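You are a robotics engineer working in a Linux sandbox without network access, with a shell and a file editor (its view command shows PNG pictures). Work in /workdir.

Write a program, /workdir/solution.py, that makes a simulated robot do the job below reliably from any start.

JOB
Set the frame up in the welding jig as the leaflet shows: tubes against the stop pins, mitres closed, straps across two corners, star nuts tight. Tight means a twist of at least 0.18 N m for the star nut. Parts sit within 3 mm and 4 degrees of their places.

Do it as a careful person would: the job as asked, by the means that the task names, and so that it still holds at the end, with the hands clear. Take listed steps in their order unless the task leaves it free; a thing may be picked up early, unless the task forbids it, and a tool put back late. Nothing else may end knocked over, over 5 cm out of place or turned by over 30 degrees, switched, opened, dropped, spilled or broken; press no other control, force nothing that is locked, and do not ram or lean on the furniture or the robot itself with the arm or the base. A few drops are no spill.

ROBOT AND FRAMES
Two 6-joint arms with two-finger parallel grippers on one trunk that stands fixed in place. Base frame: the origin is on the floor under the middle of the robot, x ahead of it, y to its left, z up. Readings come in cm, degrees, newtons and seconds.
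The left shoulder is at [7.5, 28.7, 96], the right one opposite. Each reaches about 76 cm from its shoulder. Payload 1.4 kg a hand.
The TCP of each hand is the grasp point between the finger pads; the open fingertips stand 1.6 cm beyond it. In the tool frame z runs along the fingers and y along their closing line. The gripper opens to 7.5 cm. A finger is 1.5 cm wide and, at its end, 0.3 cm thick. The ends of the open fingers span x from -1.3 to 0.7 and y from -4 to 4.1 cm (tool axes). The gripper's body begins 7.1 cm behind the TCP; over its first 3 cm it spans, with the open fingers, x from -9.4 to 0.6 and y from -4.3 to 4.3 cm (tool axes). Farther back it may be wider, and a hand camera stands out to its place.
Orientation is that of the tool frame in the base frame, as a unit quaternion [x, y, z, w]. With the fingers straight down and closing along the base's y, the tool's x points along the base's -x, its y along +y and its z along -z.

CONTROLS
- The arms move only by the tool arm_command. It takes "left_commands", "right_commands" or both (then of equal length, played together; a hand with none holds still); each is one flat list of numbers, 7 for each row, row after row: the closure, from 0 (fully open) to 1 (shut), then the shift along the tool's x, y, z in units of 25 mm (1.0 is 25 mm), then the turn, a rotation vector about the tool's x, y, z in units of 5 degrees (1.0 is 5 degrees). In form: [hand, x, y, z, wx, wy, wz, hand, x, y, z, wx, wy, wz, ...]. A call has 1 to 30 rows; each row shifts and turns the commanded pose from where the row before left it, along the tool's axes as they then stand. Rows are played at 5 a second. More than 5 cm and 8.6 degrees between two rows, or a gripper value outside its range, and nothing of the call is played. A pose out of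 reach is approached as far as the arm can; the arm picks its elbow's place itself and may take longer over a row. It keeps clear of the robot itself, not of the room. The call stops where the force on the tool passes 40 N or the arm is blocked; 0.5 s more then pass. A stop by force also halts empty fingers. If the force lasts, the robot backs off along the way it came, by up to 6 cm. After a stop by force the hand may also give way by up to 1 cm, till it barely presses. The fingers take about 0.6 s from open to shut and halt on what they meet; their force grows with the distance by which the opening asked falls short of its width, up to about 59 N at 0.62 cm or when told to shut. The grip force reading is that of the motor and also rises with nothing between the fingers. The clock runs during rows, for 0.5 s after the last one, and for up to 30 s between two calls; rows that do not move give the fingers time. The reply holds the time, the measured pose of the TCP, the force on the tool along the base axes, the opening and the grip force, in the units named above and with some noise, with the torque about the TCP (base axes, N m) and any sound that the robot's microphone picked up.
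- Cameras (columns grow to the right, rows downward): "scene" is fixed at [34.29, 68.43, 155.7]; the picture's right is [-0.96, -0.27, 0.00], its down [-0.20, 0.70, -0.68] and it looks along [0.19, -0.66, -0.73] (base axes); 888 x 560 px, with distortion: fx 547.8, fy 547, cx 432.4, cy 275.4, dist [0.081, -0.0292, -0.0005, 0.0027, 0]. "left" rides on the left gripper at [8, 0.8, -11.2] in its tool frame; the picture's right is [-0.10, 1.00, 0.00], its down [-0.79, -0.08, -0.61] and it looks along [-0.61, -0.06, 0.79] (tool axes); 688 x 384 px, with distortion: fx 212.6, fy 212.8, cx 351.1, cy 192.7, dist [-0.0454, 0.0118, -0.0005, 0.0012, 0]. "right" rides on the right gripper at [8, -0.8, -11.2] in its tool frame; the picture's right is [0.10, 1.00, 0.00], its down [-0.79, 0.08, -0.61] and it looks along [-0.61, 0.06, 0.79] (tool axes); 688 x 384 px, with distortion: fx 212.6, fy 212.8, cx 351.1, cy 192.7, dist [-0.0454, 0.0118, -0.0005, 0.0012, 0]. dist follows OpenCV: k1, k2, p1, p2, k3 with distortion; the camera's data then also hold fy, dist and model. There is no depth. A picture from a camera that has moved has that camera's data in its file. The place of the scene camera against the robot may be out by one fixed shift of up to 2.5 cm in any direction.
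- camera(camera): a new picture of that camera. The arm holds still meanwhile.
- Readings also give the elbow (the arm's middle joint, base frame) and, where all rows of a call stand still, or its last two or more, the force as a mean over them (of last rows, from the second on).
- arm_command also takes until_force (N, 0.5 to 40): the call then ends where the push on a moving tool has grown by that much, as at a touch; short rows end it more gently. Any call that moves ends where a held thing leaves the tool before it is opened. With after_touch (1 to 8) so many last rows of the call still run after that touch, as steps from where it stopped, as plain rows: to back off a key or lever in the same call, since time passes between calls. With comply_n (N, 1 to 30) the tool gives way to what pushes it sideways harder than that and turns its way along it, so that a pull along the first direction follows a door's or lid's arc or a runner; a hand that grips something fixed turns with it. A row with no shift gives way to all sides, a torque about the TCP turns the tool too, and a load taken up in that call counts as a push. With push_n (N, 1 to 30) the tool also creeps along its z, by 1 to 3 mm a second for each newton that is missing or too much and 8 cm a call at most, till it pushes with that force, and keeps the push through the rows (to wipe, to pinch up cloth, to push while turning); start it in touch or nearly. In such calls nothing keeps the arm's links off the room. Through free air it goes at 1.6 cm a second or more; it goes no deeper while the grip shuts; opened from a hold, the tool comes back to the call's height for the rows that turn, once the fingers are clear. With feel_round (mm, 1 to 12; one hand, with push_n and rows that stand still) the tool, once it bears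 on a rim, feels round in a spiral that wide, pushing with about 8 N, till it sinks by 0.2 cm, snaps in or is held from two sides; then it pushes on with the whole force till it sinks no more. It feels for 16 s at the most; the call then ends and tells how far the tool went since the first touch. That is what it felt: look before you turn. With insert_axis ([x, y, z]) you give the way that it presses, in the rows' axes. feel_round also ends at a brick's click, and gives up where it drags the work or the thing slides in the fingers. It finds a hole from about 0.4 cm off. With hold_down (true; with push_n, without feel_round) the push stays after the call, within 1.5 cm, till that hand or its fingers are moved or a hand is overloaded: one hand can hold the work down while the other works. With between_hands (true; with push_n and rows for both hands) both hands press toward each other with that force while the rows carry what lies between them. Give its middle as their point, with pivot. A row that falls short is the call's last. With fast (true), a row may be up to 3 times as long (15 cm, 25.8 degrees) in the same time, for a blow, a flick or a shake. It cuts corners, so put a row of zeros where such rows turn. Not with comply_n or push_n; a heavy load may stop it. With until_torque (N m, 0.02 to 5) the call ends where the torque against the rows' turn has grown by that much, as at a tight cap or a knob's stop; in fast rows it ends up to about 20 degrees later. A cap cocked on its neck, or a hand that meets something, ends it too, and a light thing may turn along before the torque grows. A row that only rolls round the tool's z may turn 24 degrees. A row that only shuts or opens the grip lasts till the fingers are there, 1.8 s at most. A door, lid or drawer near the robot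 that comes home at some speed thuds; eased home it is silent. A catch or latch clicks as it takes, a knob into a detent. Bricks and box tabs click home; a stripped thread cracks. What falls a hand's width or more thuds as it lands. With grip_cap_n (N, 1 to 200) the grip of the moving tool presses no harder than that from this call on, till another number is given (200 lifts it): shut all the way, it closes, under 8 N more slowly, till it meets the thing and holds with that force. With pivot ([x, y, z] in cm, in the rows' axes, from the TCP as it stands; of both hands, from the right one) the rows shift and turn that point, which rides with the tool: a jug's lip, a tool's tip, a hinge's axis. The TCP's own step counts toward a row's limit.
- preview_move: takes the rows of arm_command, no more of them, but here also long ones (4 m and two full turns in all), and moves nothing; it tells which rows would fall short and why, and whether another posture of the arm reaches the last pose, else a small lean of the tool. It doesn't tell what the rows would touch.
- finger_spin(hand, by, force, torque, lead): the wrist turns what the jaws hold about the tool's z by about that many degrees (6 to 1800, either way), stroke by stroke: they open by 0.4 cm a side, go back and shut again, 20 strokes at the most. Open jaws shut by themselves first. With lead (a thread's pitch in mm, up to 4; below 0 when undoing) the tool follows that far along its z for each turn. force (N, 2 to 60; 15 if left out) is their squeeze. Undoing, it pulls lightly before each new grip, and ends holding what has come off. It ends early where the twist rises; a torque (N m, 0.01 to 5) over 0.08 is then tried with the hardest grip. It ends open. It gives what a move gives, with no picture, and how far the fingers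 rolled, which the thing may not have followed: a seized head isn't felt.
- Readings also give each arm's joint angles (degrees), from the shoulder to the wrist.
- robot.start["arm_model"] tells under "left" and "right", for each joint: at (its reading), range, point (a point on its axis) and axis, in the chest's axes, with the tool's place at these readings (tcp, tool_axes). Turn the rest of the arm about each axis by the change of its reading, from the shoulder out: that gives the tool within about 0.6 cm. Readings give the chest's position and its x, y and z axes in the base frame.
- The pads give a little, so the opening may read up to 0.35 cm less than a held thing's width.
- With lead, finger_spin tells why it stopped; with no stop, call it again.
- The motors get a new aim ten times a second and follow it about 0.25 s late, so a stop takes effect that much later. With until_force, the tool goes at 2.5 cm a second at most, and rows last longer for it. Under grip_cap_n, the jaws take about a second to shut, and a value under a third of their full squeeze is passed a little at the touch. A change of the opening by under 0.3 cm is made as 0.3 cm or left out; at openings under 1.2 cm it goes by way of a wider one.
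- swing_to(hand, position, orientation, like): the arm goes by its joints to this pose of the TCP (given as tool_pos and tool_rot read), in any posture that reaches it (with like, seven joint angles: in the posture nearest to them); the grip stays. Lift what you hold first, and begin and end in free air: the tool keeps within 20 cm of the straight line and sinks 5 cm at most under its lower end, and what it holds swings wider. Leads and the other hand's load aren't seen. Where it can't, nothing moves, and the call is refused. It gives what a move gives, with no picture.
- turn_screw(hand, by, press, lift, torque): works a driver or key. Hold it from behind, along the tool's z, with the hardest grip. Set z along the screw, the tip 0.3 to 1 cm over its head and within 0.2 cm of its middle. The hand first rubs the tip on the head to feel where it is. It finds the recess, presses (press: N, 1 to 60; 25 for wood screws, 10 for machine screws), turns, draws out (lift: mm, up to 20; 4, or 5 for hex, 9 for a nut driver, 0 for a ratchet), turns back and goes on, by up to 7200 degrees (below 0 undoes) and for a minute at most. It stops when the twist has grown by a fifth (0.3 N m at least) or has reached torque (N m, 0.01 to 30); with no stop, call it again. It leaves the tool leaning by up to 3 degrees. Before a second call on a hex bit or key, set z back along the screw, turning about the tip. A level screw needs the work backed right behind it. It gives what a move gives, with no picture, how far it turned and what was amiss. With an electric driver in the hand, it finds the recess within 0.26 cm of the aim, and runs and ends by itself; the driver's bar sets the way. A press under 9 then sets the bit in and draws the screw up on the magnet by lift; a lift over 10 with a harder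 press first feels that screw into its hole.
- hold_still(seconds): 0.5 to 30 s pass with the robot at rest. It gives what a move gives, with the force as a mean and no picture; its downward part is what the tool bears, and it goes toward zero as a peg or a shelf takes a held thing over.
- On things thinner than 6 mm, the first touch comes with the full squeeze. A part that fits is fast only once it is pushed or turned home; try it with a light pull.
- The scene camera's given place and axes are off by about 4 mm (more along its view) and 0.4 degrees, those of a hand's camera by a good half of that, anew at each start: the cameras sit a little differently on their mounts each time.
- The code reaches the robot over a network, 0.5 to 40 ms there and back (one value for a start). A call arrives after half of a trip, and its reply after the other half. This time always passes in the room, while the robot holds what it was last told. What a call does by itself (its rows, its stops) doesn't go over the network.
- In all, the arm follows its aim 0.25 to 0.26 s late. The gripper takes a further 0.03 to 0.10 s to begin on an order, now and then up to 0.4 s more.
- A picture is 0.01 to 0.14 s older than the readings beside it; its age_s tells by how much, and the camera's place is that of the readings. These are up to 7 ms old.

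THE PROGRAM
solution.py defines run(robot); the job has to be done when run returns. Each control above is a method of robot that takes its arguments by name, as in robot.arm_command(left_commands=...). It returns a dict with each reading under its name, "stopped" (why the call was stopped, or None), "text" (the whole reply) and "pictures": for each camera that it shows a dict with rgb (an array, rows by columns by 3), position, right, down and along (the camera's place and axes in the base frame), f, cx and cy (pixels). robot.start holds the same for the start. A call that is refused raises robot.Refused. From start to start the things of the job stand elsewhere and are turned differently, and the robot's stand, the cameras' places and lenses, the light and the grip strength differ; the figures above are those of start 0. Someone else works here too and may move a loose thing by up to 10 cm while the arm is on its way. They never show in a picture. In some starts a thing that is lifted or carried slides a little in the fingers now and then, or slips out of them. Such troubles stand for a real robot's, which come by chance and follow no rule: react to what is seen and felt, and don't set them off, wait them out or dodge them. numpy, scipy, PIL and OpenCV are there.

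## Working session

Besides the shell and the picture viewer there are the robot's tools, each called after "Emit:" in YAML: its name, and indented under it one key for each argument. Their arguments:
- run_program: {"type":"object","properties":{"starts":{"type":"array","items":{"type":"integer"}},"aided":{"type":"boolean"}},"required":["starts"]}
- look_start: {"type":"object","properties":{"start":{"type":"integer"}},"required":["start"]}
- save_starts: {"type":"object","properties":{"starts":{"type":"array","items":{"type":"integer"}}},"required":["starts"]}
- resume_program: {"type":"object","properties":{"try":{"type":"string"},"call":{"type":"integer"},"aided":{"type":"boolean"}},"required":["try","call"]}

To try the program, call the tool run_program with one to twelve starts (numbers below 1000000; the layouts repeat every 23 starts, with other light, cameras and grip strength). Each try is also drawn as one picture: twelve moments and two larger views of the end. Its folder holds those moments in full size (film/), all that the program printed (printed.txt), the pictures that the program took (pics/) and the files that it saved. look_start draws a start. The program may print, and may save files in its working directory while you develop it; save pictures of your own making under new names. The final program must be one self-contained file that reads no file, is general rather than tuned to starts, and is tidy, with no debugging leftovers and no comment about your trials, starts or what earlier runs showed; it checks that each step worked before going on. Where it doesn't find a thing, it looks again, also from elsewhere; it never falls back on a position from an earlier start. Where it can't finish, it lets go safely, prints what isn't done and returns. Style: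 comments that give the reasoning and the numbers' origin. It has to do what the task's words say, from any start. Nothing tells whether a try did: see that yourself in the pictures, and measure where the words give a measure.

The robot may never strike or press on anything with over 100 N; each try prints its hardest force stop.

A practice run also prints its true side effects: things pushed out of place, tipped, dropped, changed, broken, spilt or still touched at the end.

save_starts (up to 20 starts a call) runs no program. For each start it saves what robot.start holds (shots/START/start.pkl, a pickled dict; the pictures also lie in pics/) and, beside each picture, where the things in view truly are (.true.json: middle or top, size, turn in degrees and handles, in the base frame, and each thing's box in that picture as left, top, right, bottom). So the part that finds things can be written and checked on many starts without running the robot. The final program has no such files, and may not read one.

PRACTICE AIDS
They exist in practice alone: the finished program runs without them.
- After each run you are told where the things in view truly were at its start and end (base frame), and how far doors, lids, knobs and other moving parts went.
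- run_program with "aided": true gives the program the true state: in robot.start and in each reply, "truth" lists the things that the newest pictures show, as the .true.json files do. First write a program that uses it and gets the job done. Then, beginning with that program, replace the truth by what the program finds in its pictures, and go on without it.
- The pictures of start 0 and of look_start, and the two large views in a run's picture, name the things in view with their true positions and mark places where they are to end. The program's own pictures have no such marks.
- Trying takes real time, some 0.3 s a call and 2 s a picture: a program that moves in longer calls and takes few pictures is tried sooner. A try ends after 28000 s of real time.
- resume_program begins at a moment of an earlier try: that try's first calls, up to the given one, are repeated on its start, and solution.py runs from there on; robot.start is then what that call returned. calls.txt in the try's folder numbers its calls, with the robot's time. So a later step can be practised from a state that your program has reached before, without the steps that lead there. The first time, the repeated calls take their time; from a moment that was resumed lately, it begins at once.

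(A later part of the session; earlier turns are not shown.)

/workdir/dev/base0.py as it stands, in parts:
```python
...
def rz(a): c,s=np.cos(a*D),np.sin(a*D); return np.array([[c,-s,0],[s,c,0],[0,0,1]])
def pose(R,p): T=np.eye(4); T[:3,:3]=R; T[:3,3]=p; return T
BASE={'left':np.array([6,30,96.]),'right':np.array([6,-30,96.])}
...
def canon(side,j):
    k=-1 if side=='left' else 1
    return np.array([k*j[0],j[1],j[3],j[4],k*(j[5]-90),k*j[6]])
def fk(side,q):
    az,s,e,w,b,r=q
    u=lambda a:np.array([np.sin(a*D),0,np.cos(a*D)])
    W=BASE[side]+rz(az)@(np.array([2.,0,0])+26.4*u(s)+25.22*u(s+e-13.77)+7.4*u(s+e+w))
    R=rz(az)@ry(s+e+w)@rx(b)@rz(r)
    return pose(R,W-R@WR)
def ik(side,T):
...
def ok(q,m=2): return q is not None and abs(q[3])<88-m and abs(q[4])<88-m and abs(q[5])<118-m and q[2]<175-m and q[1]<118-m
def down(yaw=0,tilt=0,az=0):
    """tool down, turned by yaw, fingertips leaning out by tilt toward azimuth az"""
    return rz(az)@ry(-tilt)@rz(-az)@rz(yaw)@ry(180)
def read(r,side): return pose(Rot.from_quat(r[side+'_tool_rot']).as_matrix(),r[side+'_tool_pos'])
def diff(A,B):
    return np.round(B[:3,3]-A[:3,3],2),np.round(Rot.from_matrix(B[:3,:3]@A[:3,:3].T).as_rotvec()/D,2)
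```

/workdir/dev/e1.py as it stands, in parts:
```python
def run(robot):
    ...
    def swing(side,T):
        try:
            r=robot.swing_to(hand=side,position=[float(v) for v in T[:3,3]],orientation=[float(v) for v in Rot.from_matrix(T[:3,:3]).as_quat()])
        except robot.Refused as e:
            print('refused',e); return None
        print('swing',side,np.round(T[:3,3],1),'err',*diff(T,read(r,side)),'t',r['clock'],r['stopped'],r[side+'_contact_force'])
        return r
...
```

View /tmp/a.png

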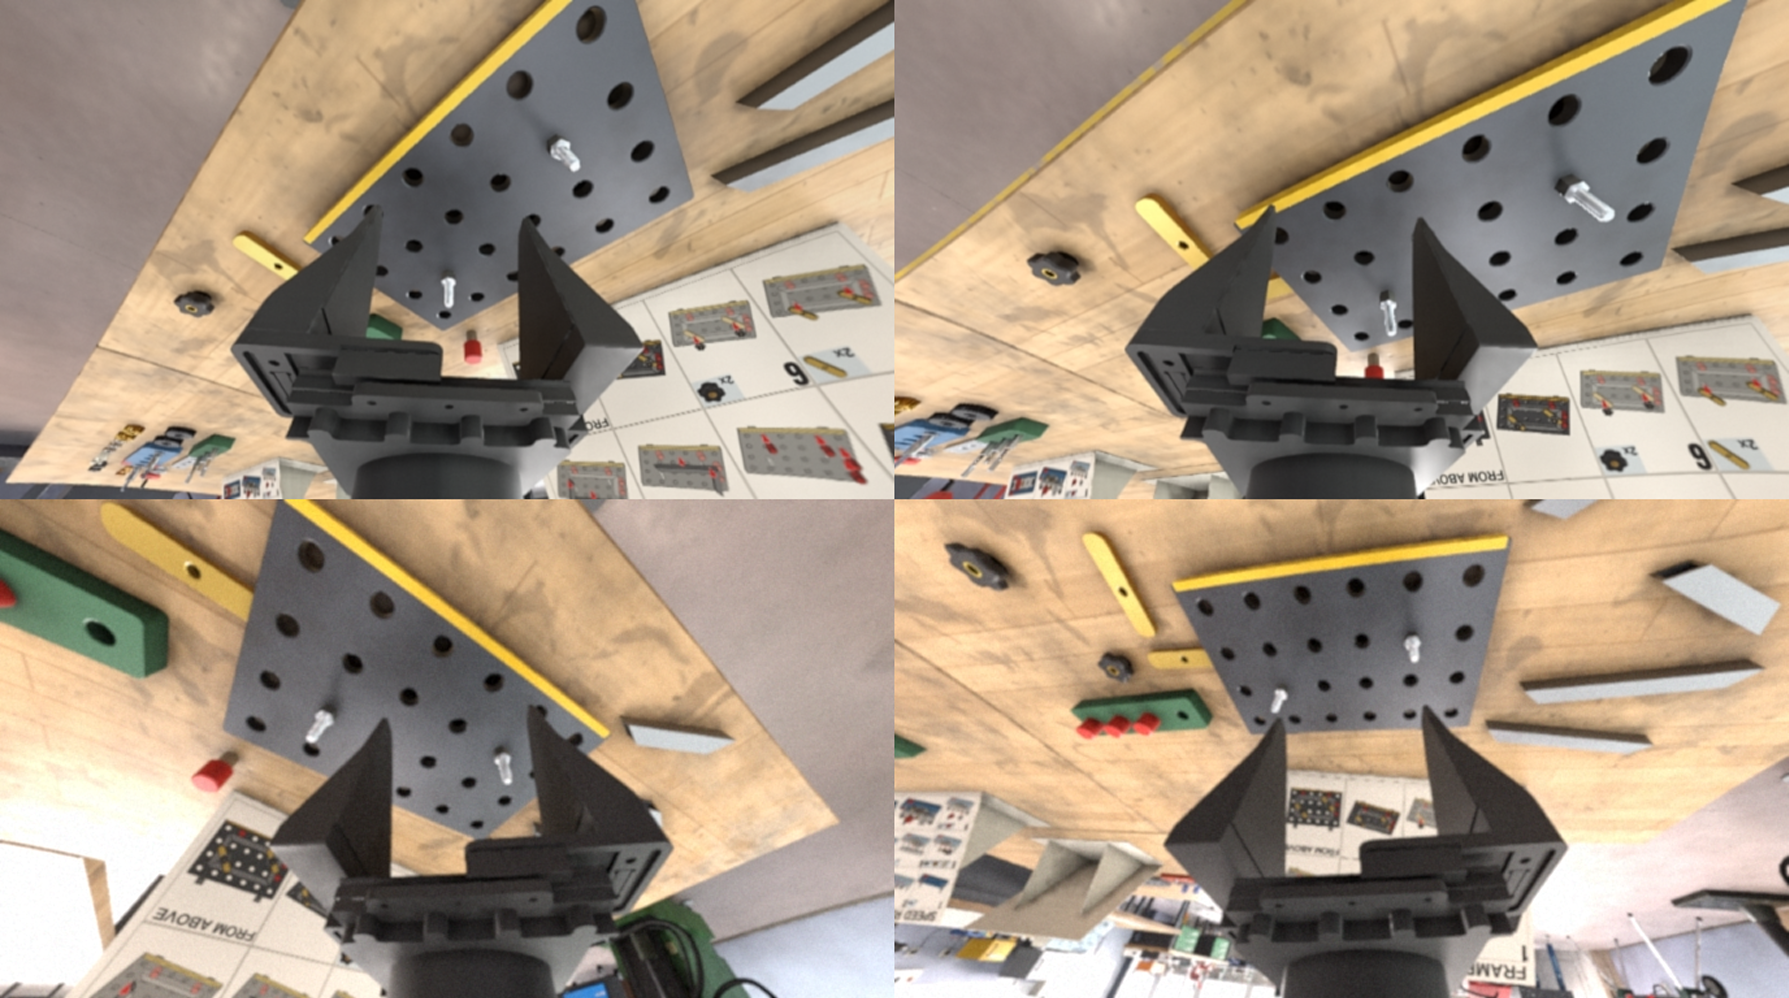

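```bash
cd /workdir/dev && cat > v0.py <<'E'
from base0 import *
from scipy.optimize import least_squares
from scipy import ndimage as ndi
class View:
    def __init__(s,p):
        s.rgb=p['rgb']; s.K=np.array([[p['f'],0,p['cx']],[0,p['fy'],p['cy']],[0,0,1]]); s.dist=np.array(p['dist'],float)
        R=np.array([p['right'],p['down'],p['along']]).T; u,_,vt=np.linalg.svd(R)
        s.T=pose(u@vt,p['position'])
        s.log=np.log(s.rgb.astype(np.float32)+6)
    def proj(s,P,T=None):
        T=s.T if T is None else T
        c=(P-T[:3,3])@T[:3,:3]; z=np.maximum(c[...,2],1e-3)
        x=np.clip(c[...,0]/z,-2.2,2.2); y=np.clip(c[...,1]/z,-2.2,2.2)
        k1,k2,p1,p2,k3=s.dist; r=x*x+y*y; g=1+r*(k1+r*(k2+r*k3))
        return np.stack([s.K[0,0]*(x*g+2*p1*x*y+p2*(r+2*x*x))+s.K[0,2],s.K[1,1]*(y*g+p1*(r+2*y*y)+2*p2*x*y)+s.K[1,2]],-1)
    def ray(s,uv,T=None):
        T=s.T if T is None else T
        n=cv2.undistortPointsIter(np.array(uv,float).reshape(-1,1,2),s.K,s.dist,None,None,(3,30,1e-9)).reshape(-1,2)
        return np.c_[n,np.ones(len(n))]@T[:3,:3].T
    def hit(s,uv,z,T=None):
        T=s.T if T is None else T
        d=s.ray(uv,T); return T[:3,3]+d*((z-T[2,3])/d[:,2])[:,None]
    def samp(s,img,uv):
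        uv=uv.astype(np.float32); return cv2.remap(img,uv[...,0],uv[...,1],cv2.INTER_LINEAR)
def moved(T,x): return pose(Rot.from_rotvec(x[3:]*D).as_matrix()@T[:3,:3],T[:3,3]+x[:3])
# plate frame: origin plate centre top; x away from yellow, y left
HOLES=np.array([[5*i-7.5,12.5-5*j,0] for i in range(4) for j in range(6) if (i,j) not in((1,1),(2,4))])
def blobs(v,T,x0,x1,y0,y1,z,res=0.2):
    X,Y=np.meshgrid(np.arange(x0,x1,res),np.arange(y0,y1,res),indexing='ij')
    P=np.stack([X,Y,0*X+z],-1); uv=v.proj(P,T)
    im=v.samp(v.log,uv); g=im.mean(-1)
    valid=(g>0)
    a=cv2.GaussianBlur(g,(0,0),0.35/res)
    ring=np.stack([np.roll(a,(int(round(1.5/res*np.cos(t))),int(round(1.5/res*np.sin(t)))),(0,1)) for t in np.arange(8)*np.pi/4])
    sc=np.sort(ring,0)[1]-a
    sc[ndi.minimum_filter(valid,9)==0]=0
    pk=(sc==ndi.maximum_filter(sc,11))&(sc>0.25)
    return P[pk],uv[pk],sc[pk]
def match(B,w,T0,dx,dyaw):
    best=[]
    for a in np.arange(-dyaw,dyaw+.1,1.5):
        H=(HOLES@(T0[:3,:3]@rz(a)).T)[:,:2]
        C=(B[:,None,:2]-H[None]).reshape(-1,2); C=C[np.linalg.norm(C-T0[:2,3],axis=1)<dx]
        if not len(C): continue
        d=np.linalg.norm(C[:,None,None]+H[None,:,None]-B[None,None,:,:2],axis=-1).min(2)
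        s=np.exp(-(d/0.9)**2).sum(1); k=s.argmax(); best.append((s[k],a,C[k]))
    s,a,c=max(best,key=lambda t:t[0]); return s,pose(T0[:3,:3]@rz(a),[*c,T0[2,3]])
def rimfit(v,Tc,idx,r=0.8,iters=4,free=None):
    """Tc camera in plate frame"""
    t=np.arange(24)*np.pi/12; n=np.stack([np.cos(t),np.sin(t),0*t],-1)
    g=cv2.GaussianBlur(v.rgb.astype(np.float32).mean(-1),(0,0),0.6)
    for it in range(iters):
        C=np.repeat(HOLES[idx],24,0); N=np.tile(n,(len(idx),1)); Tn=np.cross([0,0,1],N)
        uv=v.proj(C+r*N,Tc); tg=v.proj(C+r*N+0.01*Tn,Tc)-uv; nn=np.c_[tg[:,1],-tg[:,0]]; nn/=np.linalg.norm(nn,axis=1)[:,None]
        nn*=np.sign(((v.proj(C+(r+.01)*N,Tc)-uv)*nn).sum(1))[:,None]
        s=np.arange(-3,3.01,0.25); pr=v.samp(g,uv[:,None]+s[None,:,None]*nn[:,None])
        d=ndi.gaussian_filter1d(pr,2,axis=1,order=1,mode='nearest'); k=np.clip(d.argmax(1),1,len(s)-2); i=np.arange(len(k))
        a,b,c=d[i,k-1],d[i,k],d[i,k+1]; off=s[k]+0.25*np.clip(0.5*(a-c)/np.minimum(a-2*b+c,-1e-6),-1,1)
        good=(b>0.6)&(abs(off)<2.7); tgt=uv+off[:,None]*nn
        f=lambda x:((v.proj(C+(0.8+x[6])*N,moved(Tc,x[:6]))-tgt)*nn).sum(1)[good]
        R=least_squares(f,np.zeros(7),loss='cauchy',f_scale=0.4); Tc=moved(Tc,R.x[:6]); r=0.8+R.x[6]
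    return Tc,r,np.median(abs(R.fun)),good.sum()
def locate(v,Tp,dx,dyaw):
    B,uv,w=blobs(v,v.T,Tp[0,3]-16-dx,Tp[0,3]+16+dx,Tp[1,3]-20-dx,Tp[1,3]+20+dx,Tp[2,3])
    s,Tq=match(B,w,Tp,dx,dyaw)
    Tc=np.linalg.inv(Tq)@v.T
    for thr in (1.2,0.8,0.5):
        Q=v.hit(uv,0,Tc); d=np.linalg.norm(Q[:,None]-HOLES[None],axis=-1); j=d.argmin(0); idx=np.where(d.min(0)<thr)[0]
        R=least_squares(lambda x:np.r_[(v.proj(HOLES[idx],moved(Tc,x))-uv[j[idx]]).ravel(),x*0.05],np.zeros(6),loss='cauchy',f_scale=2); Tc=moved(Tc,R.x)
    return (*rimfit(v,Tc,idx),len(idx))
E
cat > a1.py <<'E'
from v0 import *
np.set_printoptions(suppress=True,precision=2,linewidth=200)
log=pickle.load(open('../runs/004_start0/log.pkl','rb'))
v=View(log[0][2]['pictures']['scene'])
Tc,r,e,n,m=locate(v,pose(np.eye(3),[50,5,76.5]),15,25)
Tp=v.T@np.linalg.inv(Tc); print('scene',Tp[:3,3],Rot.from_matrix(Tp[:3,:3]).as_rotvec()/D,r,e,n,m)
yaw=Rot.from_matrix(Tp[:3,:3]).as_rotvec()[2]/D
Tp=pose(rz(yaw),[*Tp[:2,3],76.5])
for tag,cam,rd in log[1:]:
    v=View(rd['pictures'][cam]); Tc,r,e,n,m=locate(v,Tp,3,6)
    Tr=read(rd,cam); X=np.linalg.inv(Tr)@v.T
    Tt=Tp@Tc@np.linalg.inv(X)
    q=canon(cam,rd[cam+'_joint angles']); qt=ik(cam,Tt)
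    print(cam,Tr[:3,3],'err',*diff(Tr,Tt),'r %.3f e %.2f n %d %d'%(r,e,n,m),q, qt-q if qt is not None else None)
print(X, diff(fk(cam,q),Tr))
E
python3 a1.py
```

```text
scene [51.28 -0.6  76.69] [-0.43 -0.12  0.1 ] 0.7901106866203959 0.10806728180025887 456 19Traceback (most recent call last):
  File "/workdir/dev/a1.py", line 11, in <module>
    Tr=read(rd,cam); X=np.linalg.inv(Tr)@v.T
  File "/workdir/dev/base0.py", line 35, in read
    def read(r,side): return pose(Rot.from_quat(r[side+'_tool_rot']).as_matrix(),r[side+'_tool_pos'])
                                                ~^^^^^^^^^^^^^^^^^^
KeyError: 'right_tool_rot'
```

```bash
cd /workdir/dev && cat > a1.py <<'E'
from v0 import *
np.set_printoptions(suppress=True,precision=2,linewidth=200)
log=pickle.load(open('../runs/004_start0/log.pkl','rb'))
print(log[1][2].keys(),log[1][2]['text'])
def handeye(s,side):
    m=s['arm_model'][side]; u,_,vt=np.linalg.svd(np.array(m['tool_axes']).T)
    return np.linalg.inv(pose(u@vt,s[side+'_tool_pos']))@View(s['pictures'][side]).T
for st in range(4):
    s=pickle.load(open(f'../shots/{st}/start.pkl','rb'))
    for side in ('left','right'):
        X=handeye(s,side); print(st,side,X[:3,3],Rot.from_matrix(X[:3,:3]).as_rotvec()/D,s['pictures'][side]['cx'],s['pictures'][side]['dist'], diff(fk(side,canon(side,s['arm_model'][side]['at'])),read(s,side)))
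s=pickle.load(open(f'../shots/0/start.pkl','rb'))
v=View(log[0][2]['pictures']['scene'])
Tc,r,e,n,m=locate(v,pose(np.eye(3),[50,5,76.5]),15,25)
Tp=v.T@np.linalg.inv(Tc); print('scene',Tp[:3,3],Rot.from_matrix(Tp[:3,:3]).as_rotvec()/D,r,e,n,m)
yaw=Rot.from_matrix(Tp[:3,:3]).as_rotvec()[2]/D
Tp=pose(rz(yaw),[*Tp[:2,3],76.5])
for tag,cam,rd in log[1:]:
    v=View(rd['pictures'][cam]); Tc,r,e,n,m=locate(v,Tp,3,6)
    X=handeye(s,cam); Tr=v.T@np.linalg.inv(X)
    Tt=Tp@Tc@np.linalg.inv(X)
    q=ik(cam,Tr); qt=ik(cam,Tt)
    print(cam,Tr[:3,3],'err',*diff(Tr,Tt),'r %.3f e %.2f n %d %d'%(r,e,n,m),q, qt-q if qt is not None else None)
E
python3 a1.py
```

```text
dict_keys(['stopped', 'text', 'taken', 'truth', 'pictures']) taken
0 left [  7.96   0.83 -11.16] [-28.55 -31.37  91.7 ] 351.1 [-0.05  0.01 -0.    0.    0.  ] (array([ 0.02, -0.02, -0.  ]), array([ 0.02,  0.04, -0.02]))
0 right [  7.97  -0.81 -11.19] [-30.68 -27.72  81.03] 351.1 [-0.05  0.01 -0.    0.    0.  ] (array([ 0.01,  0.01, -0.03]), array([ 0.06, -0.01,  0.01]))
1 left [  7.97   0.79 -11.15] [-28.46 -31.24  91.7 ] 351.1 [-0.05  0.01 -0.    0.    0.  ] (array([-0.  ,  0.02,  0.02]), array([-0.08, -0.  , -0.01]))
1 right [  7.95  -0.82 -11.17] [-30.59 -27.58  81.04] 351.1 [-0.05  0.01 -0.    0.    0.  ] (array([-0.01, -0.  , -0.01]), array([ 0.05,  0.04, -0.01]))
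2 left [  7.96   0.78 -11.15] [-28.45 -31.39  91.77] 351.1 [-0.05  0.01 -0.    0.    0.  ] (array([0.  , 0.01, 0.02]), array([-0.01, -0.06, -0.  ]))
2 right [  7.93  -0.79 -11.14] [-30.56 -27.73  81.11] 351.1 [-0.05  0.01 -0.    0.    0.  ] (array([-0.  , -0.01,  0.01]), array([-0.03,  0.06,  0.04]))
3 left [  7.99   0.82 -11.18] [-28.4  -31.33  91.77] 351.1 [-0.05  0.01 -0.    0.    0.  ] (array([-0.01,  0.01, -0.01]), array([-0.02,  0.06, -0.03]))
3 right [  7.95  -0.8  -11.16] [-30.54 -27.68  81.09] 351.1 [-0.05  0.01 -0.    0.    0.  ] (array([ 0.02, -0.02, -0.  ]), array([ 0.04, -0.03, -0.05]))
scene [51.28 -0.6  76.69] [-0.43 -0.12  0.1 ] 0.7901106866203959 0.10806728180025887 456 19
right [44.86  0.29 86.52] err [ 0.02 -0.16 -0.26] [-0.8  -2.75 -1.41] r 0.787 e 0.31 n 460 20 [32.87 58.92 42.77 77.72 -0.21 77.08] [ 0.55 -3.82  7.4  -5.42  2.23  1.9 ]
right [50.08  4.74 86.58] err [ 0.51 -0.26  0.78] [ 0.81 -2.4  -3.21] r 0.789 e 0.17 n 384 16 [35.39 67.75 26.04 66.43 -0.69 36.2 ] [-0.15 -5.79  9.98 -6.61  1.77  2.59]
right [49.66 -3.09 84.87] err [-0.53 -0.85 -0.75] [-1.01 -0.21 -2.87] r 0.799 e 0.23 n 500 21 [28.94 50.15 62.96 48.17 -0.86 29.6 ] [-0.13 -1.98  5.17 -2.88  1.81  2.28]
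right [55.13  0.05 85.95] err [ 0.15 -0.41  0.52] [ 0.83 -1.24 -2.82] r 0.801 e 0.24 n 264 11 [28.95 50.05 65.53 29.44 -1.2  29.55] [-0.16 -2.11  3.3  -2.7   1.45  2.23]
right [41.99 -5.27 83.19] err [ 0.57 -0.78 -0.49] [-1.05 -2.04 -2.38] r 0.787 e 0.21 n 449 19 [29.43 48.51 69.81 62.73 -0.25 59.36] [-0.62 -1.17  2.85 -2.93  1.9   1.77]
left [44.87 -0.52 86.6 ] err [-0.23 -1.01 -0.32] [ 1.4   2.14 -3.18] r 0.766 e 0.30 n 451 19 [-33.07  58.72  42.95  77.29   0.25 -77.25] [ -1.16  10.85 -20.29  12.     0.02   2.02]
left [49.96  4.88 85.56] err [ 0.23 -0.48 -0.4 ] [ 1.91  2.47 -1.93] r 0.766 e 0.29 n 480 20 [-27.26  47.43  66.29  46.85   0.59 -27.48] [-0.51  5.24 -9.08  6.92 -0.1   1.51]
left [50.07 -2.84 86.39] err [ 0.33 -0.36 -0.4 ] [ 2.26  1.92 -2.22] r 0.778 e 0.30 n 427 18 [-33.89  59.36  42.82  57.32   0.85 -33.72] None
left [54.87  0.04 84.99] err [ 0.21 -0.46 -0.8 ] [ 2.44  2.14 -2.18] r 0.774 e 0.27 n 264 11 [-29.    51.1   65.28  29.98   1.1  -29.88] [-0.43  5.09 -8.88  6.89  0.    2.06]
left [42.02  7.69 83.63] err [ 0.29 -0.68  0.03] [ 0.9   2.24 -2.48] r 0.765 e 0.21 n 456 19 [-26.7   44.53  75.79  59.75   0.33 -56.21] [-0.67  4.34 -7.5   5.57  0.17  1.81]
left [45.01  3.17 94.21] err [ 0.32 -0.47 -0.3 ] [ 1.93  1.88 -1.82] r 0.743 e 0.21 n 528 22 [-31.5   43.4   53.01  69.74   0.56 -32.04] [ -0.51   6.45 -10.97   7.14  -0.35   1.42]
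```

```bash
cd /workdir/dev && cat > e2.py <<'E'
def run(robot):
    log=[]; cmd={}
    rng=np.random.default_rng(1)
    def swing(side,T):
        r=robot.swing_to(hand=side,position=[float(v) for v in T[:3,3]],orientation=[float(v) for v in Rot.from_matrix(T[:3,:3]).as_quat()])
        cmd[side]=T; return r
    def play(side,qs,tag,pic=False):
        rows=[]
        for q in qs:
            T=fk(side,q); d=np.linalg.inv(cmd[side])@T; cmd[side]=T
            rows+=[0.0,*(d[:3,3]/2.5),*(Rot.from_matrix(d[:3,:3]).as_rotvec()/D/5)]
        r=robot.arm_command(**{side+'_commands':[float(v) for v in rows]})
        if r['stopped']: print(tag,r['stopped'])
        r.pop('pictures',None)
        p=robot.camera(camera=side)['pictures'][side] if pic else None
        log.append((tag,side,qs[-1],r,p))
    def goto(side,q,tag,pic=False):
        q0=ik(side,cmd[side]); n=int(min(28,max(4,abs(q-q0).max()/3.0)))
        s=np.linspace(0,1,n+1)[1:]; s=0.5*s+0.5*(3*s*s-2*s**3)
        if abs(q-q0).max()>80:
            goto(side,(q+q0)/2,'mid'); return goto(side,q,tag,pic)
        play(side,[q0+(q-q0)*t for t in s]+[q],tag,pic)
    for side in ('left','right'): swing(side,pose(down(0),[30,BASE[side][1]*1.5,100]))
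    log.append(('scene','scene',None,None,robot.camera(camera='scene')['pictures']['scene']))
    C=np.array({0:[51,-0.6,76.6]}.get(0))
    for side in ('left','right'):
        B=BASE[side]; sg=np.sign(B[1]); n=0
        swing(side,pose(down(-30*sg),[42,8*sg,94]))
        while n<26:
            x,y,z=rng.uniform([34,-12,89],[60,24,100]); y*=sg
            T=pose(down(rng.uniform(-140,140),rng.uniform(-10,35),np.arctan2(y-B[1],x-B[0])/D+rng.uniform(-50,50)),[x,y,z])
            q=ik(side,T)
            if not ok(q,4) or q[2]<30: continue
            cam=T@np.array([8,0,-11.2,1]); al=T[:3,:3]@[-.45,0,.89]; d=C-cam[:3]
            if d@al/np.linalg.norm(d)<np.cos(28*D): continue
            goto(side,q,'rand',True); n+=1
            if n in (6,16):
                for k,o in enumerate([1.5,1.0,0.5,0.25,0,-0.25,-0.5,-1,-1.5,-1,-.5,-.25,0,.25,.5,1,1.5]):
                    play(side,[q+o]*2,'loop',k in (0,4,8,12))
        goto(side,ik(side,pose(down(0),[30,B[1]*1.5,100])),'home')
    pickle.dump((robot.start,log),open('log.pkl','wb'))
E
cat base0.py e2.py > ../solution.py
```

```text
(no output)
```

Emit:
run_program:
  starts: [0,23]

```text
start 0: the program ran to its end; ended at 375 s after 224 calls; force stops 0; side effects: none; picture: runs/005_start0/film.png
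truly, at the start (base frame, cm): red stop pin middle [66.7, -14.1, 76.2], turned -127.0 degrees; red stop pin middle [57.0, -28.5, 76.7], turned -88.0 degrees; red stop pin middle [57.2, -33.7, 76.7], turned -88.0 degrees; red stop pin middle [57.3, -38.9, 76.7], turned -88.0 degrees; long mitred tube middle [65.0, 29.0, 75.0], turned -100.0 degrees; long mitred tube middle [56.6, 32.1, 75.0], turned -87.0 degrees; short mitred tube middle [47.5, 34.6, 75.0], turned 63.0 degrees; short mitred tube middle [37.7, 22.4, 75.0], turned -64.0 degrees; corner strap middle [41.4, -21.3, 74.5], turned 174.0 degrees; corner strap middle [49.4, -19.0, 74.5], turned -93.0 degrees; star nut middle [37.6, -34.6, 75.0], turned 10.0 degrees; star nut middle [49.3, -28.7, 75.0], turned 119.0 degrees
truly, at the end (base frame, cm): red stop pin middle [66.7, -14.1, 76.2], turned -127.0 degrees; red stop pin middle [57.0, -28.5, 76.7], turned -88.0 degrees; red stop pin middle [57.2, -33.7, 76.7], turned -88.0 degrees; red stop pin middle [57.3, -38.9, 76.7], turned -88.0 degrees; long mitred tube middle [65.0, 29.0, 75.0], turned -100.0 degrees; long mitred tube middle [56.6, 32.1, 75.0], turned -87.0 degrees; short mitred tube middle [47.5, 34.6, 75.0], turned 63.0 degrees; short mitred tube middle [37.7, 22.4, 75.0], turned -64.0 degrees; corner strap middle [41.4, -21.3, 74.5], turned 174.0 degrees; corner strap middle [49.4, -19.0, 74.5], turned -93.0 degrees; star nut middle [37.6, -34.6, 75.0], turned 10.0 degrees; star nut middle [49.3, -28.7, 75.0], turned 119.0 degrees; stop pin holder middle [57.1, -31.1, 75.2], turned -88.0 degrees

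start 23: the program ran to its end; ended at 380 s after 224 calls; force stops 0; side effects: none; picture: runs/005_start23/film.png
truly, at the start (base frame, cm): red stop pin middle [66.7, -14.1, 76.2], turned -127.0 degrees; red stop pin middle [57.0, -28.5, 76.7], turned -88.0 degrees; red stop pin middle [57.2, -33.7, 76.7], turned -88.0 degrees; red stop pin middle [57.3, -38.9, 76.7], turned -88.0 degrees; long mitred tube middle [65.0, 29.0, 75.0], turned -100.0 degrees; long mitred tube middle [56.6, 32.1, 75.0], turned -87.0 degrees; short mitred tube middle [47.5, 34.6, 75.0], turned 63.0 degrees; short mitred tube middle [37.7, 22.4, 75.0], turned -64.0 degrees; corner strap middle [41.4, -21.3, 74.5], turned 174.0 degrees; corner strap middle [49.4, -19.0, 74.5], turned -93.0 degrees; star nut middle [37.6, -34.6, 75.0], turned 10.0 degrees; star nut middle [49.3, -28.7, 75.0], turned 119.0 degrees; stop pin holder middle [57.1, -31.1, 75.2], turned -88.0 degrees
truly, at the end (base frame, cm): red stop pin middle [66.7, -14.1, 76.2], turned -127.0 degrees; red stop pin middle [57.0, -28.5, 76.7], turned -88.0 degrees; red stop pin middle [57.2, -33.7, 76.7], turned -88.0 degrees; red stop pin middle [57.3, -38.9, 76.7], turned -88.0 degrees; long mitred tube middle [65.0, 29.0, 75.0], turned -100.0 degrees; long mitred tube middle [56.6, 32.1, 75.0], turned -87.0 degrees; short mitred tube middle [47.5, 34.6, 75.0], turned 63.0 degrees; short mitred tube middle [37.7, 22.4, 75.0], turned -64.0 degrees; corner strap middle [41.4, -21.3, 74.5], turned 174.0 degrees; corner strap middle [49.4, -19.0, 74.5], turned -93.0 degrees; star nut middle [37.6, -34.6, 75.0], turned 10.0 degrees; star nut middle [49.3, -28.7, 75.0], turned 119.0 degrees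; stop pin holder middle [57.1, -31.1, 75.2], turned -88.0 degrees
```

```bash
ls /workdir/runs
```

```text
003_start9
004_start0
005_start0
005_start23
```

```bash
cd /workdir/dev && cat > a2.py <<'E'
from v0 import *
import sys
np.set_printoptions(suppress=True,precision=2,linewidth=200)
def handeye(s,side):
    m=s['arm_model'][side]; u,_,vt=np.linalg.svd(np.array(m['tool_axes']).T)
    return np.linalg.inv(pose(u@vt,s[side+'_tool_pos']))@View(s['pictures'][side]).T
for st in (0,23):
    s,log=pickle.load(open(f'../runs/005_start{st}/log.pkl','rb'))
    v=View(log[0][4])
    Tc,r,e,n,m=locate(v,pose(np.eye(3),[50,5,76.5]),15,25)
    Tp=v.T@np.linalg.inv(Tc); print('scene',Tp[:3,3],Rot.from_matrix(Tp[:3,:3]).as_rotvec()/D,r,e,n,m)
    yaw=Rot.from_matrix(Tp[:3,:3]).as_rotvec()[2]/D
    Tp=pose(rz(yaw),[*Tp[:2,3],76.6]); out=[]; prev=None
    for tag,side,qc,rd,p in log[1:]:
        X=handeye(s,side)
        q=canon(side,rd[side+'_joint angles'])
        if st==0 and side=='left' and len(out)<22: print(tag,qc,q-qc,np.sign(qc-prev) if prev is not None and tag!='loop' else '',rd[side+'_contact_force'])
        dq=qc-prev if prev is not None else qc*0
        prev=qc
        if p is None: continue
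        v=View(p)
        try: Tc,r,e,n,m=locate(v,Tp,3.5,6)
        except Exception as ex: print('fail'); continue
        Tr=v.T@np.linalg.inv(X)
        out.append(dict(side=side,tag=tag,qc=qc,q=q,dq=dq,Tr=Tr,Tc=Tc,X=X,e=e,n=n,m=m,r=r))
    pickle.dump((Tp,out),open(f'cal{st}.pkl','wb'))
E
python3 a2.py
```

```text
scene [51.29 -0.61 76.68] [-0.44 -0.13  0.11] 0.7891968660668425 0.10521528109062656 456 19
mid [-32.82  47.33  48.73  72.12  -1.88  48.71] [ 0.32  0.67  0.17  0.08  0.38 -0.31]  [-1.1, 0.3, -0.4]
rand [-34.35  46.14  52.62  57.62  -3.77  98.72] [ 0.35  0.66  0.18  0.38  0.37 -0.22] [-1. -1.  1. -1. -1.  1.] [0.6, -0.7, -0.3]
mid [-27.15  44.27  56.39  69.47  -2.23  45.89] [-0.45  0.83 -0.19 -0.57 -0.37  0.61] [ 1. -1.  1.  1.  1. -1.] [2.3, -1.3, 0.1]
rand [-19.94  42.41  60.17  81.33  -0.7   -6.94] [-0.06  0.99 -0.67 -0.13 -0.2   0.54] [ 1. -1.  1.  1.  1. -1.] [1.7, -0.5, 0.7]
mid [-35.45  27.46  81.98  66.06  -7.28  33.11] [ 0.05  0.94 -0.48  0.54  0.28 -0.61] [-1. -1.  1. -1. -1.  1.] [1.6, -1.3, 0.3]
rand [-50.95  12.5  103.79  50.79 -13.87  73.16] [ 0.15  0.9  -0.69  0.41  0.37 -0.76] [-1. -1.  1. -1. -1.  1.] [1.3, -0.8, 0.2]
mid [-48.59  18.95  94.53  50.77  -7.03  28.38] [-0.21 -0.55  0.77  0.03 -0.17  0.32] [ 1.  1. -1. -1.  1. -1.] [-0.6, 0.5, -0.8]
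mid [-46.23  25.39  85.26  50.75  -0.19 -16.41] [-0.27 -0.59  0.34  0.25 -0.31  0.51] [ 1.  1. -1. -1.  1. -1.] [-0.6, 1.3, -0.6]
mid [-43.86  31.83  75.99  50.72   6.65 -61.2 ] [-0.14 -0.73  0.81  0.18 -0.35  0.6 ] [ 1.  1. -1. -1.  1. -1.] [-0.7, -0.2, -0.4]
rand [ -41.5    38.27   66.72   50.7    13.49 -105.99] [-0.3  -0.87  0.78 -0.1  -0.49  0.39] [ 1.  1. -1. -1.  1. -1.] [-1.1, 1.5, -0.1]
mid [-34.1   38.46  64.34  53.49  12.98 -65.22] [-0.1  -0.56  0.56 -0.19  0.02 -0.28] [ 1.  1. -1.  1. -1.  1.] [-1.3, 1.0, -0.7]
mid [-26.71  38.64  61.97  56.28  12.46 -24.44] [-0.09 -0.44  0.73 -0.58  0.14 -0.46] [ 1.  1. -1.  1. -1.  1.] [-1.8, 0.9, -1.2]
mid [-19.32  38.83  59.59  59.07  11.95  16.33] [-0.18 -0.33  0.11  0.13  0.05 -0.33] [ 1.  1. -1.  1. -1.  1.] [-1.9, 0.7, -1.2]
rand [-11.92  39.02  57.21  61.87  11.44  57.1 ] [-0.08 -0.52  1.59 -0.87  0.16 -0.2 ] [ 1.  1. -1.  1. -1.  1.] [0.7, -0.4, -0.2]
mid [-17.25  21.86  85.88  51.95   8.39 -14.72] [ 0.35  1.04 -0.48  0.35  0.11  0.62] [-1. -1.  1. -1. -1. -1.] [0.8, 0.4, -0.5]
rand [-22.58   4.71 114.55  42.04   5.35 -86.55] [ 0.38  0.79 -0.65  0.46  0.15  0.45] [-1. -1.  1. -1. -1. -1.] [1.4, -0.9, 1.0]
loop [-21.08   6.21 116.05  43.54   6.85 -85.05] [ 0.18 -0.41 -0.95  0.36 -0.25  0.25]  [-0.5, -0.7, 1.4]
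loop [-21.58   5.71 115.55  43.04   6.35 -85.55] [ 0.38  0.19 -0.55  0.76  0.15  0.65]  [-0.1, 0.0, 0.0]
loop [-22.08   5.21 115.05  42.54   5.85 -86.05] [ 0.48  0.59 -0.05  0.56  0.15  0.55]  [-0.5, -0.3, -0.1]
loop [-22.33   4.96 114.8   42.29   5.6  -86.3 ] [0.53 0.44 0.1  0.61 0.3  0.7 ]  [0.6, -0.8, -0.2]
loop [-22.58   4.71 114.55  42.04   5.35 -86.55] [0.58 0.39 0.35 0.56 0.45 0.45]  [0.2, -0.2, 0.0]
loop [-22.83   4.46 114.3   41.79   5.1  -86.8 ] [0.53 0.54 0.6  0.61 0.5  0.6 ]  [0.2, -0.2, -1.0]
loop [-23.08   4.21 114.05  41.54   4.85 -87.05] [0.28 0.59 0.55 0.56 0.25 0.25]  [0.6, 0.3, -0.7]
loop [-23.58   3.71 113.55  41.04   4.35 -87.55] [0.48 0.79 0.55 0.76 0.45 0.75]  [-0.4, 0.1, -1.0]
loop [-24.08   3.21 113.05  40.54   3.85 -88.05] [0.18 0.69 0.35 0.86 0.05 0.45]  [-0.2, -0.5, -0.4]
loop [-23.58   3.71 113.55  41.04   4.35 -87.55] [-0.02  0.19 -0.05  0.26 -0.15  0.05]  [1.2, -0.5, 0.4]
loop [-23.08   4.21 114.05  41.54   4.85 -87.05] [-0.42 -0.31 -0.15 -0.34 -0.65 -0.45]  [0.0, 1.1, -0.3]
loop [-22.83   4.46 114.3   41.79   5.1  -86.8 ] [-0.27 -0.46 -0.3  -0.49 -0.5  -0.2 ]  [0.8, 0.9, -0.4]
loop [-22.58   4.71 114.55  42.04   5.35 -86.55] [-0.42 -0.11 -0.35 -0.54 -0.55 -0.45]  [0.3, 0.2, 0.5]
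loop [-22.33   4.96 114.8   42.29   5.6  -86.3 ] [-0.37 -0.16  0.   -0.69 -0.5  -0.3 ]  [-0.7, 0.0, -0.1]
loop [-22.08   5.21 115.05  42.54   5.85 -86.05] [-0.42 -0.31 -0.05 -0.84 -0.55 -0.65]  [-1.2, -1.3, 0.3]
loop [-21.58   5.71 115.55  43.04   6.35 -85.55] [-0.32 -0.21 -0.35 -0.54 -0.45 -0.45]  [-0.7, -0.4, 0.2]
loop [-21.08   6.21 116.05  43.54   6.85 -85.05] [-0.42 -0.21 -0.35 -0.44 -0.65 -0.55]  [-0.3, -0.4, 1.0]
mid [-18.78  25.03  80.66  62.23   4.48 -31.95] [-0.42 -0.73  0.74 -0.43  0.22 -0.65] [ 1.  1. -1.  1. -1.  1.] [-1.4, 0.3, -1.3]
rand [-16.47  43.85  45.28  80.91   2.1   21.14] [-0.43 -0.65  0.42 -0.21  0.3  -0.44] [ 1.  1. -1.  1. -1.  1.] [-2.4, 0.3, -1.6]
rand [-12.6    5.83  99.77  55.81   3.3   26.12] [-0.5   0.87 -0.37  0.39 -0.3  -0.62] [ 1. -1.  1. -1.  1.  1.] [1.5, -0.3, -0.7]
rand [-23.89  24.13 100.95  24.83  15.99 -26.41] [ 0.39 -0.53 -0.35  0.57 -0.39  0.51] [-1.  1.  1. -1.  1. -1.] [0.1, 0.1, 1.2]
rand [-20.55  34.2   79.08  59.99   0.36  -5.68] [-0.25 -0.5   0.62 -0.39  0.34 -0.42] [ 1.  1. -1.  1. -1.  1.] [-2.3, 0.5, -0.2]
rand [-47.59  28.47  76.3   50.    -4.63 -15.13] [ 0.39  1.33 -0.    0.4   0.33  0.53] [-1. -1. -1. -1. -1. -1.] [1.1, -0.5, -0.2]
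rand [-17.01  48.5   42.05  66.35  10.41  40.32] [-0.19 -0.5   0.35 -0.35 -0.31 -0.52] [ 1.  1. -1.  1.  1.  1.] [-1.6, 1.1, -0.6]
mid [-32.83  45.71  51.19  67.81   1.66  -9.11] [ 0.33  1.19 -0.69  0.29  0.44  0.61] [-1. -1.  1.  1. -1. -1.] [2.4, -1.7, 0.8]
rand [-48.65  42.91  60.33  69.27  -7.09 -58.54] [ 0.25  1.29 -0.73  0.03  0.39  0.44] [-1. -1.  1.  1. -1. -1.] [0.0, 0.7, -1.0]
rand [-37.34  38.53  71.19  68.78   0.84 -65.21] [-0.36  0.37  0.41 -0.18 -0.44  0.41] [ 1. -1.  1. -1.  1. -1.] [1.9, -1.6, 0.6]
rand [-29.57  33.02  67.66  70.25  -0.78 -29.23] [-0.33  0.88  0.64 -0.15  0.18 -0.47] [ 1. -1. -1.  1. -1.  1.] [-0.2, -0.2, -0.8]
rand [-41.16  42.66  53.91  71.87  -0.03 -47.38] [ 0.26 -0.46  0.29 -0.17  0.03  0.38] [-1.  1. -1.  1.  1. -1.] [-1.6, 1.8, -1.5]
loop [-39.66  44.16  55.41  73.37   1.47 -45.88] [-0.34 -1.06  0.79 -0.67 -0.47 -0.42]  [-1.8, 1.7, 0.2]
loop [-40.16  43.66  54.91  72.87   0.97 -46.38] [-0.04 -0.56  1.29 -0.47 -0.07  0.08]  [-1.3, -0.3, 0.0]
loop [-40.66  43.16  54.41  72.37   0.47 -46.88] [0.26 0.04 0.39 0.23 0.43 0.48]  [-0.8, 1.8, -2.0]
loop [-40.91  42.91  54.16  72.12   0.22 -47.13] [ 0.31  0.19 -0.16  0.08  0.38  0.23]  [2.1, -1.6, -0.1]
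loop [-41.16  42.66  53.91  71.87  -0.03 -47.38] [ 0.16  0.54  0.39 -0.47  0.13  0.38]  [0.5, -1.3, 0.2]
scene [52.07  1.77 75.69] [-0.09 -0.07 -0.04] 0.7760775919867251 0.11090584335993867 408 17
```

```bash
cd /workdir/dev && cat > a3.py <<'E'
from v0 import *
np.set_printoptions(suppress=True,precision=2,linewidth=200)
import matplotlib; matplotlib.use('Agg'); import matplotlib.pyplot as plt
fig,ax=plt.subplots(4,6,figsize=(18,10))
for a,st in enumerate((0,23)):
  s,log=pickle.load(open(f'../runs/005_start{st}/log.pkl','rb'))
  for b,sd in enumerate(('left','right')):
    L=[l for l in log[1:] if l[1]==sd]
    qc=np.array([l[2] for l in L]); q=np.array([canon(sd,l[3][sd+'_joint angles']) for l in L]); loop=np.array([l[0]=='loop' for l in L])[1:]
    dq=np.diff(qc,axis=0); e=(q-qc)[1:]
    for j in range(6):
        ax[2*a+b,j].scatter(np.arcsinh(dq[:,j]*2),e[:,j],c=np.where(loop,'r','b'),s=8); ax[2*a+b,j].set_ylim(-1.7,1.7); ax[2*a+b,j].grid()
plt.tight_layout(); plt.savefig('/tmp/a.png',dpi=80)
E
python3 a3.py; pip list 2>/dev/null | head -40
```

```text
Traceback (most recent call last):
  File "/workdir/dev/a3.py", line 3, in <module>
    import matplotlib; matplotlib.use('Agg'); import matplotlib.pyplot as plt
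    ^^^^^^^^^^^^^^^^^
ModuleNotFoundError: No module named 'matplotlib'
```

```bash
cd /workdir/dev && cat > a3.py <<'E'
from v0 import *
np.set_printoptions(suppress=True,precision=2,linewidth=200)
for a,st in enumerate((0,23)):
  s,log=pickle.load(open(f'../runs/005_start{st}/log.pkl','rb'))
  for b,sd in enumerate(('left','right')):
    L=[l for l in log[1:] if l[1]==sd]
    qc=np.array([l[2] for l in L]); q=np.array([canon(sd,l[3][sd+'_joint angles']) for l in L]); loop=np.array([l[0]=='loop' for l in L])[1:]
    dq=np.diff(qc,axis=0); e=(q-qc)[1:]
    o=[]
    for j in range(6):
        m=(abs(dq[:,j])>1.4)&~loop; A=np.c_[np.ones(m.sum()),-np.sign(dq[m,j])]; c=np.linalg.lstsq(A,e[m,j],rcond=None)[0]; o.append([*c,np.std(A@c-e[m,j])])
    print(st,sd); print(np.array(o).T)
    if a==0 and b==0:
      for l in L[30:70]:
        if l[0]=='loop':
            T=fk(sd,l[2]); print(*diff(T,read(l[3],sd)),l[3][sd+'_tool_pos'],l[3][sd+'_joint angles'],l[3]['clock'], (View(l[4]).T@np.array([0,0,0,1]))[:3]-(read(l[3],sd)@np.array([7.96,.8,-11.16,1]))[:3] if l[4] else '')
E
python3 a3.py
```

```text
0 left
[[-0.03  0.15  0.09  0.07 -0.08 -0.03]
 [ 0.27  0.78  0.48  0.28  0.33  0.47]
 [ 0.14  0.23  0.36  0.28  0.14  0.15]]
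[ 0.31 -0.21  0.22] [-0.04 -1.2   0.43] [36.69, 10.92, 92.82] [22.5, 4.9, 0.0, 115.0, 41.7, 84.7, 86.7] 78.8 
[ 0.38 -0.2   0.32] [-0.15 -1.02  0.2 ] [36.36, 11.27, 92.35] [21.9, 5.5, 0.0, 115.2, 42.5, 84.1, 86.0] 79.7 
[ 0.31 -0.24  0.27] [ 0.21 -0.97  0.15] [35.89, 11.57, 91.75] [21.5, 6.0, 0.0, 115.7, 43.1, 83.8, 85.6] 80.6 
[-0.1  -0.17  0.42] [-0.28 -0.99  0.12] [38.6, -1.93, 93.07] [40.0, 43.1, 0.0, 56.2, 72.7, 89.0, 46.3] 122.5 [0.01 0.03 0.02]
[-0.21  0.15 -0.14] [ 0.25  0.19 -0.05] [38.64, -2.1, 93.09] [40.2, 43.1, 0.0, 56.2, 72.4, 89.1, 46.3] 123.4 
[-0.1   0.26 -0.13] [ 0.16  0.62 -0.34] [38.89, -2.48, 93.69] [40.4, 43.2, 0.0, 54.8, 72.6, 89.1, 46.4] 124.4 
[ 0.1   0.07 -0.11] [-0.16  0.38 -0.01] [39.15, -2.92, 94.02] [40.6, 43.1, 0.0, 54.0, 72.2, 89.4, 46.9] 125.3 
[ 0.08  0.05 -0.54] [ 0.23  0.49 -0.25] [39.2, -3.18, 93.89] [41.0, 43.2, 0.0, 54.3, 71.4, 89.9, 47.0] 126.2 [-0.04  0.02 -0.01]
[-0.06  0.19 -0.77] [ 0.69  0.98 -0.04] [39.11, -3.29, 93.98] [41.3, 43.2, 0.0, 54.0, 71.7, 90.1, 47.5] 127.2 
[ 0.18  0.06 -0.44] [ 0.31  0.47 -0.18] [39.41, -3.66, 94.62] [41.4, 43.1, 0.0, 52.8, 71.6, 90.4, 47.5] 128.1 
[-0.04  0.04 -0.87] [ 0.54  0.98 -0.49] [39.29, -4.17, 94.84] [42.0, 42.6, 0.0, 53.0, 70.9, 90.7, 47.8] 129.0 
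[-0.07  0.14 -0.99] [ 0.97  1.31 -0.2 ] [39.35, -4.55, 95.38] [42.5, 42.4, 0.0, 52.3, 70.8, 91.2, 48.6] 129.9 [0.01 0.06 0.02]
[ 0.06 -0.23 -0.32] [ 0.21  0.07 -0.1 ] [39.39, -4.44, 95.39] [42.3, 42.4, 0.0, 52.4, 70.9, 91.1, 48.5] 130.9 
[-0.09 -0.38  0.07] [-0.02 -0.33  0.2 ] [39.14, -4.1, 95.13] [42.2, 42.4, 0.0, 52.8, 71.5, 90.8, 48.5] 131.8 
[-0.09 -0.3   0.15] [ 0.07 -0.56  0.03] [39.08, -3.78, 94.9] [41.9, 42.4, 0.0, 53.3, 71.6, 90.8, 48.0] 132.7 
[ 0.05 -0.35  0.39] [-0.43 -0.77  0.25] [39.17, -3.58, 94.82] [41.6, 42.4, 0.0, 53.5, 71.7, 90.5, 48.0] 133.7 [-0.04 -0.01 -0.  ]
[-0.   -0.26  0.49] [-0.34 -0.77  0.17] [39.05, -3.25, 94.62] [41.3, 42.5, 0.0, 53.6, 72.3, 90.2, 47.5] 134.6 
[ 0.   -0.29  0.52] [-0.13 -0.97  0.32] [38.99, -3.03, 94.34] [41.1, 42.6, 0.0, 54.2, 72.2, 90.2, 47.5] 135.5 
[-0.   -0.18  0.52] [-0.29 -0.85  0.33] [38.85, -2.43, 93.75] [40.4, 43.0, 0.0, 54.9, 72.7, 89.4, 46.9] 136.4 
[ 0.   -0.21  0.53] [-0.29 -0.76 -0.01] [38.7, -1.97, 93.18] [40.0, 43.7, 0.0, 55.0, 73.5, 88.9, 46.2] 137.4 
0 right
[[-0.02  0.01  0.3  -0.15 -0.08 -0.02]
 [ 0.25  0.74  0.52  0.4   0.43  0.38]
 [ 0.12  0.25  0.55  0.32  0.1   0.17]]
23 left
[[-0.05  0.06  0.2   0.02 -0.1  -0.06]
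 [ 0.23  0.84  0.61  0.39  0.31  0.46]
 [ 0.1   0.21  0.36  0.29  0.14  0.14]]
23 right
[[ 0.04 -0.04  0.39 -0.16 -0.05  0.04]
 [ 0.27  0.8   0.54  0.36  0.42  0.45]
 [ 0.07  0.15  0.23  0.21  0.13  0.13]]
```

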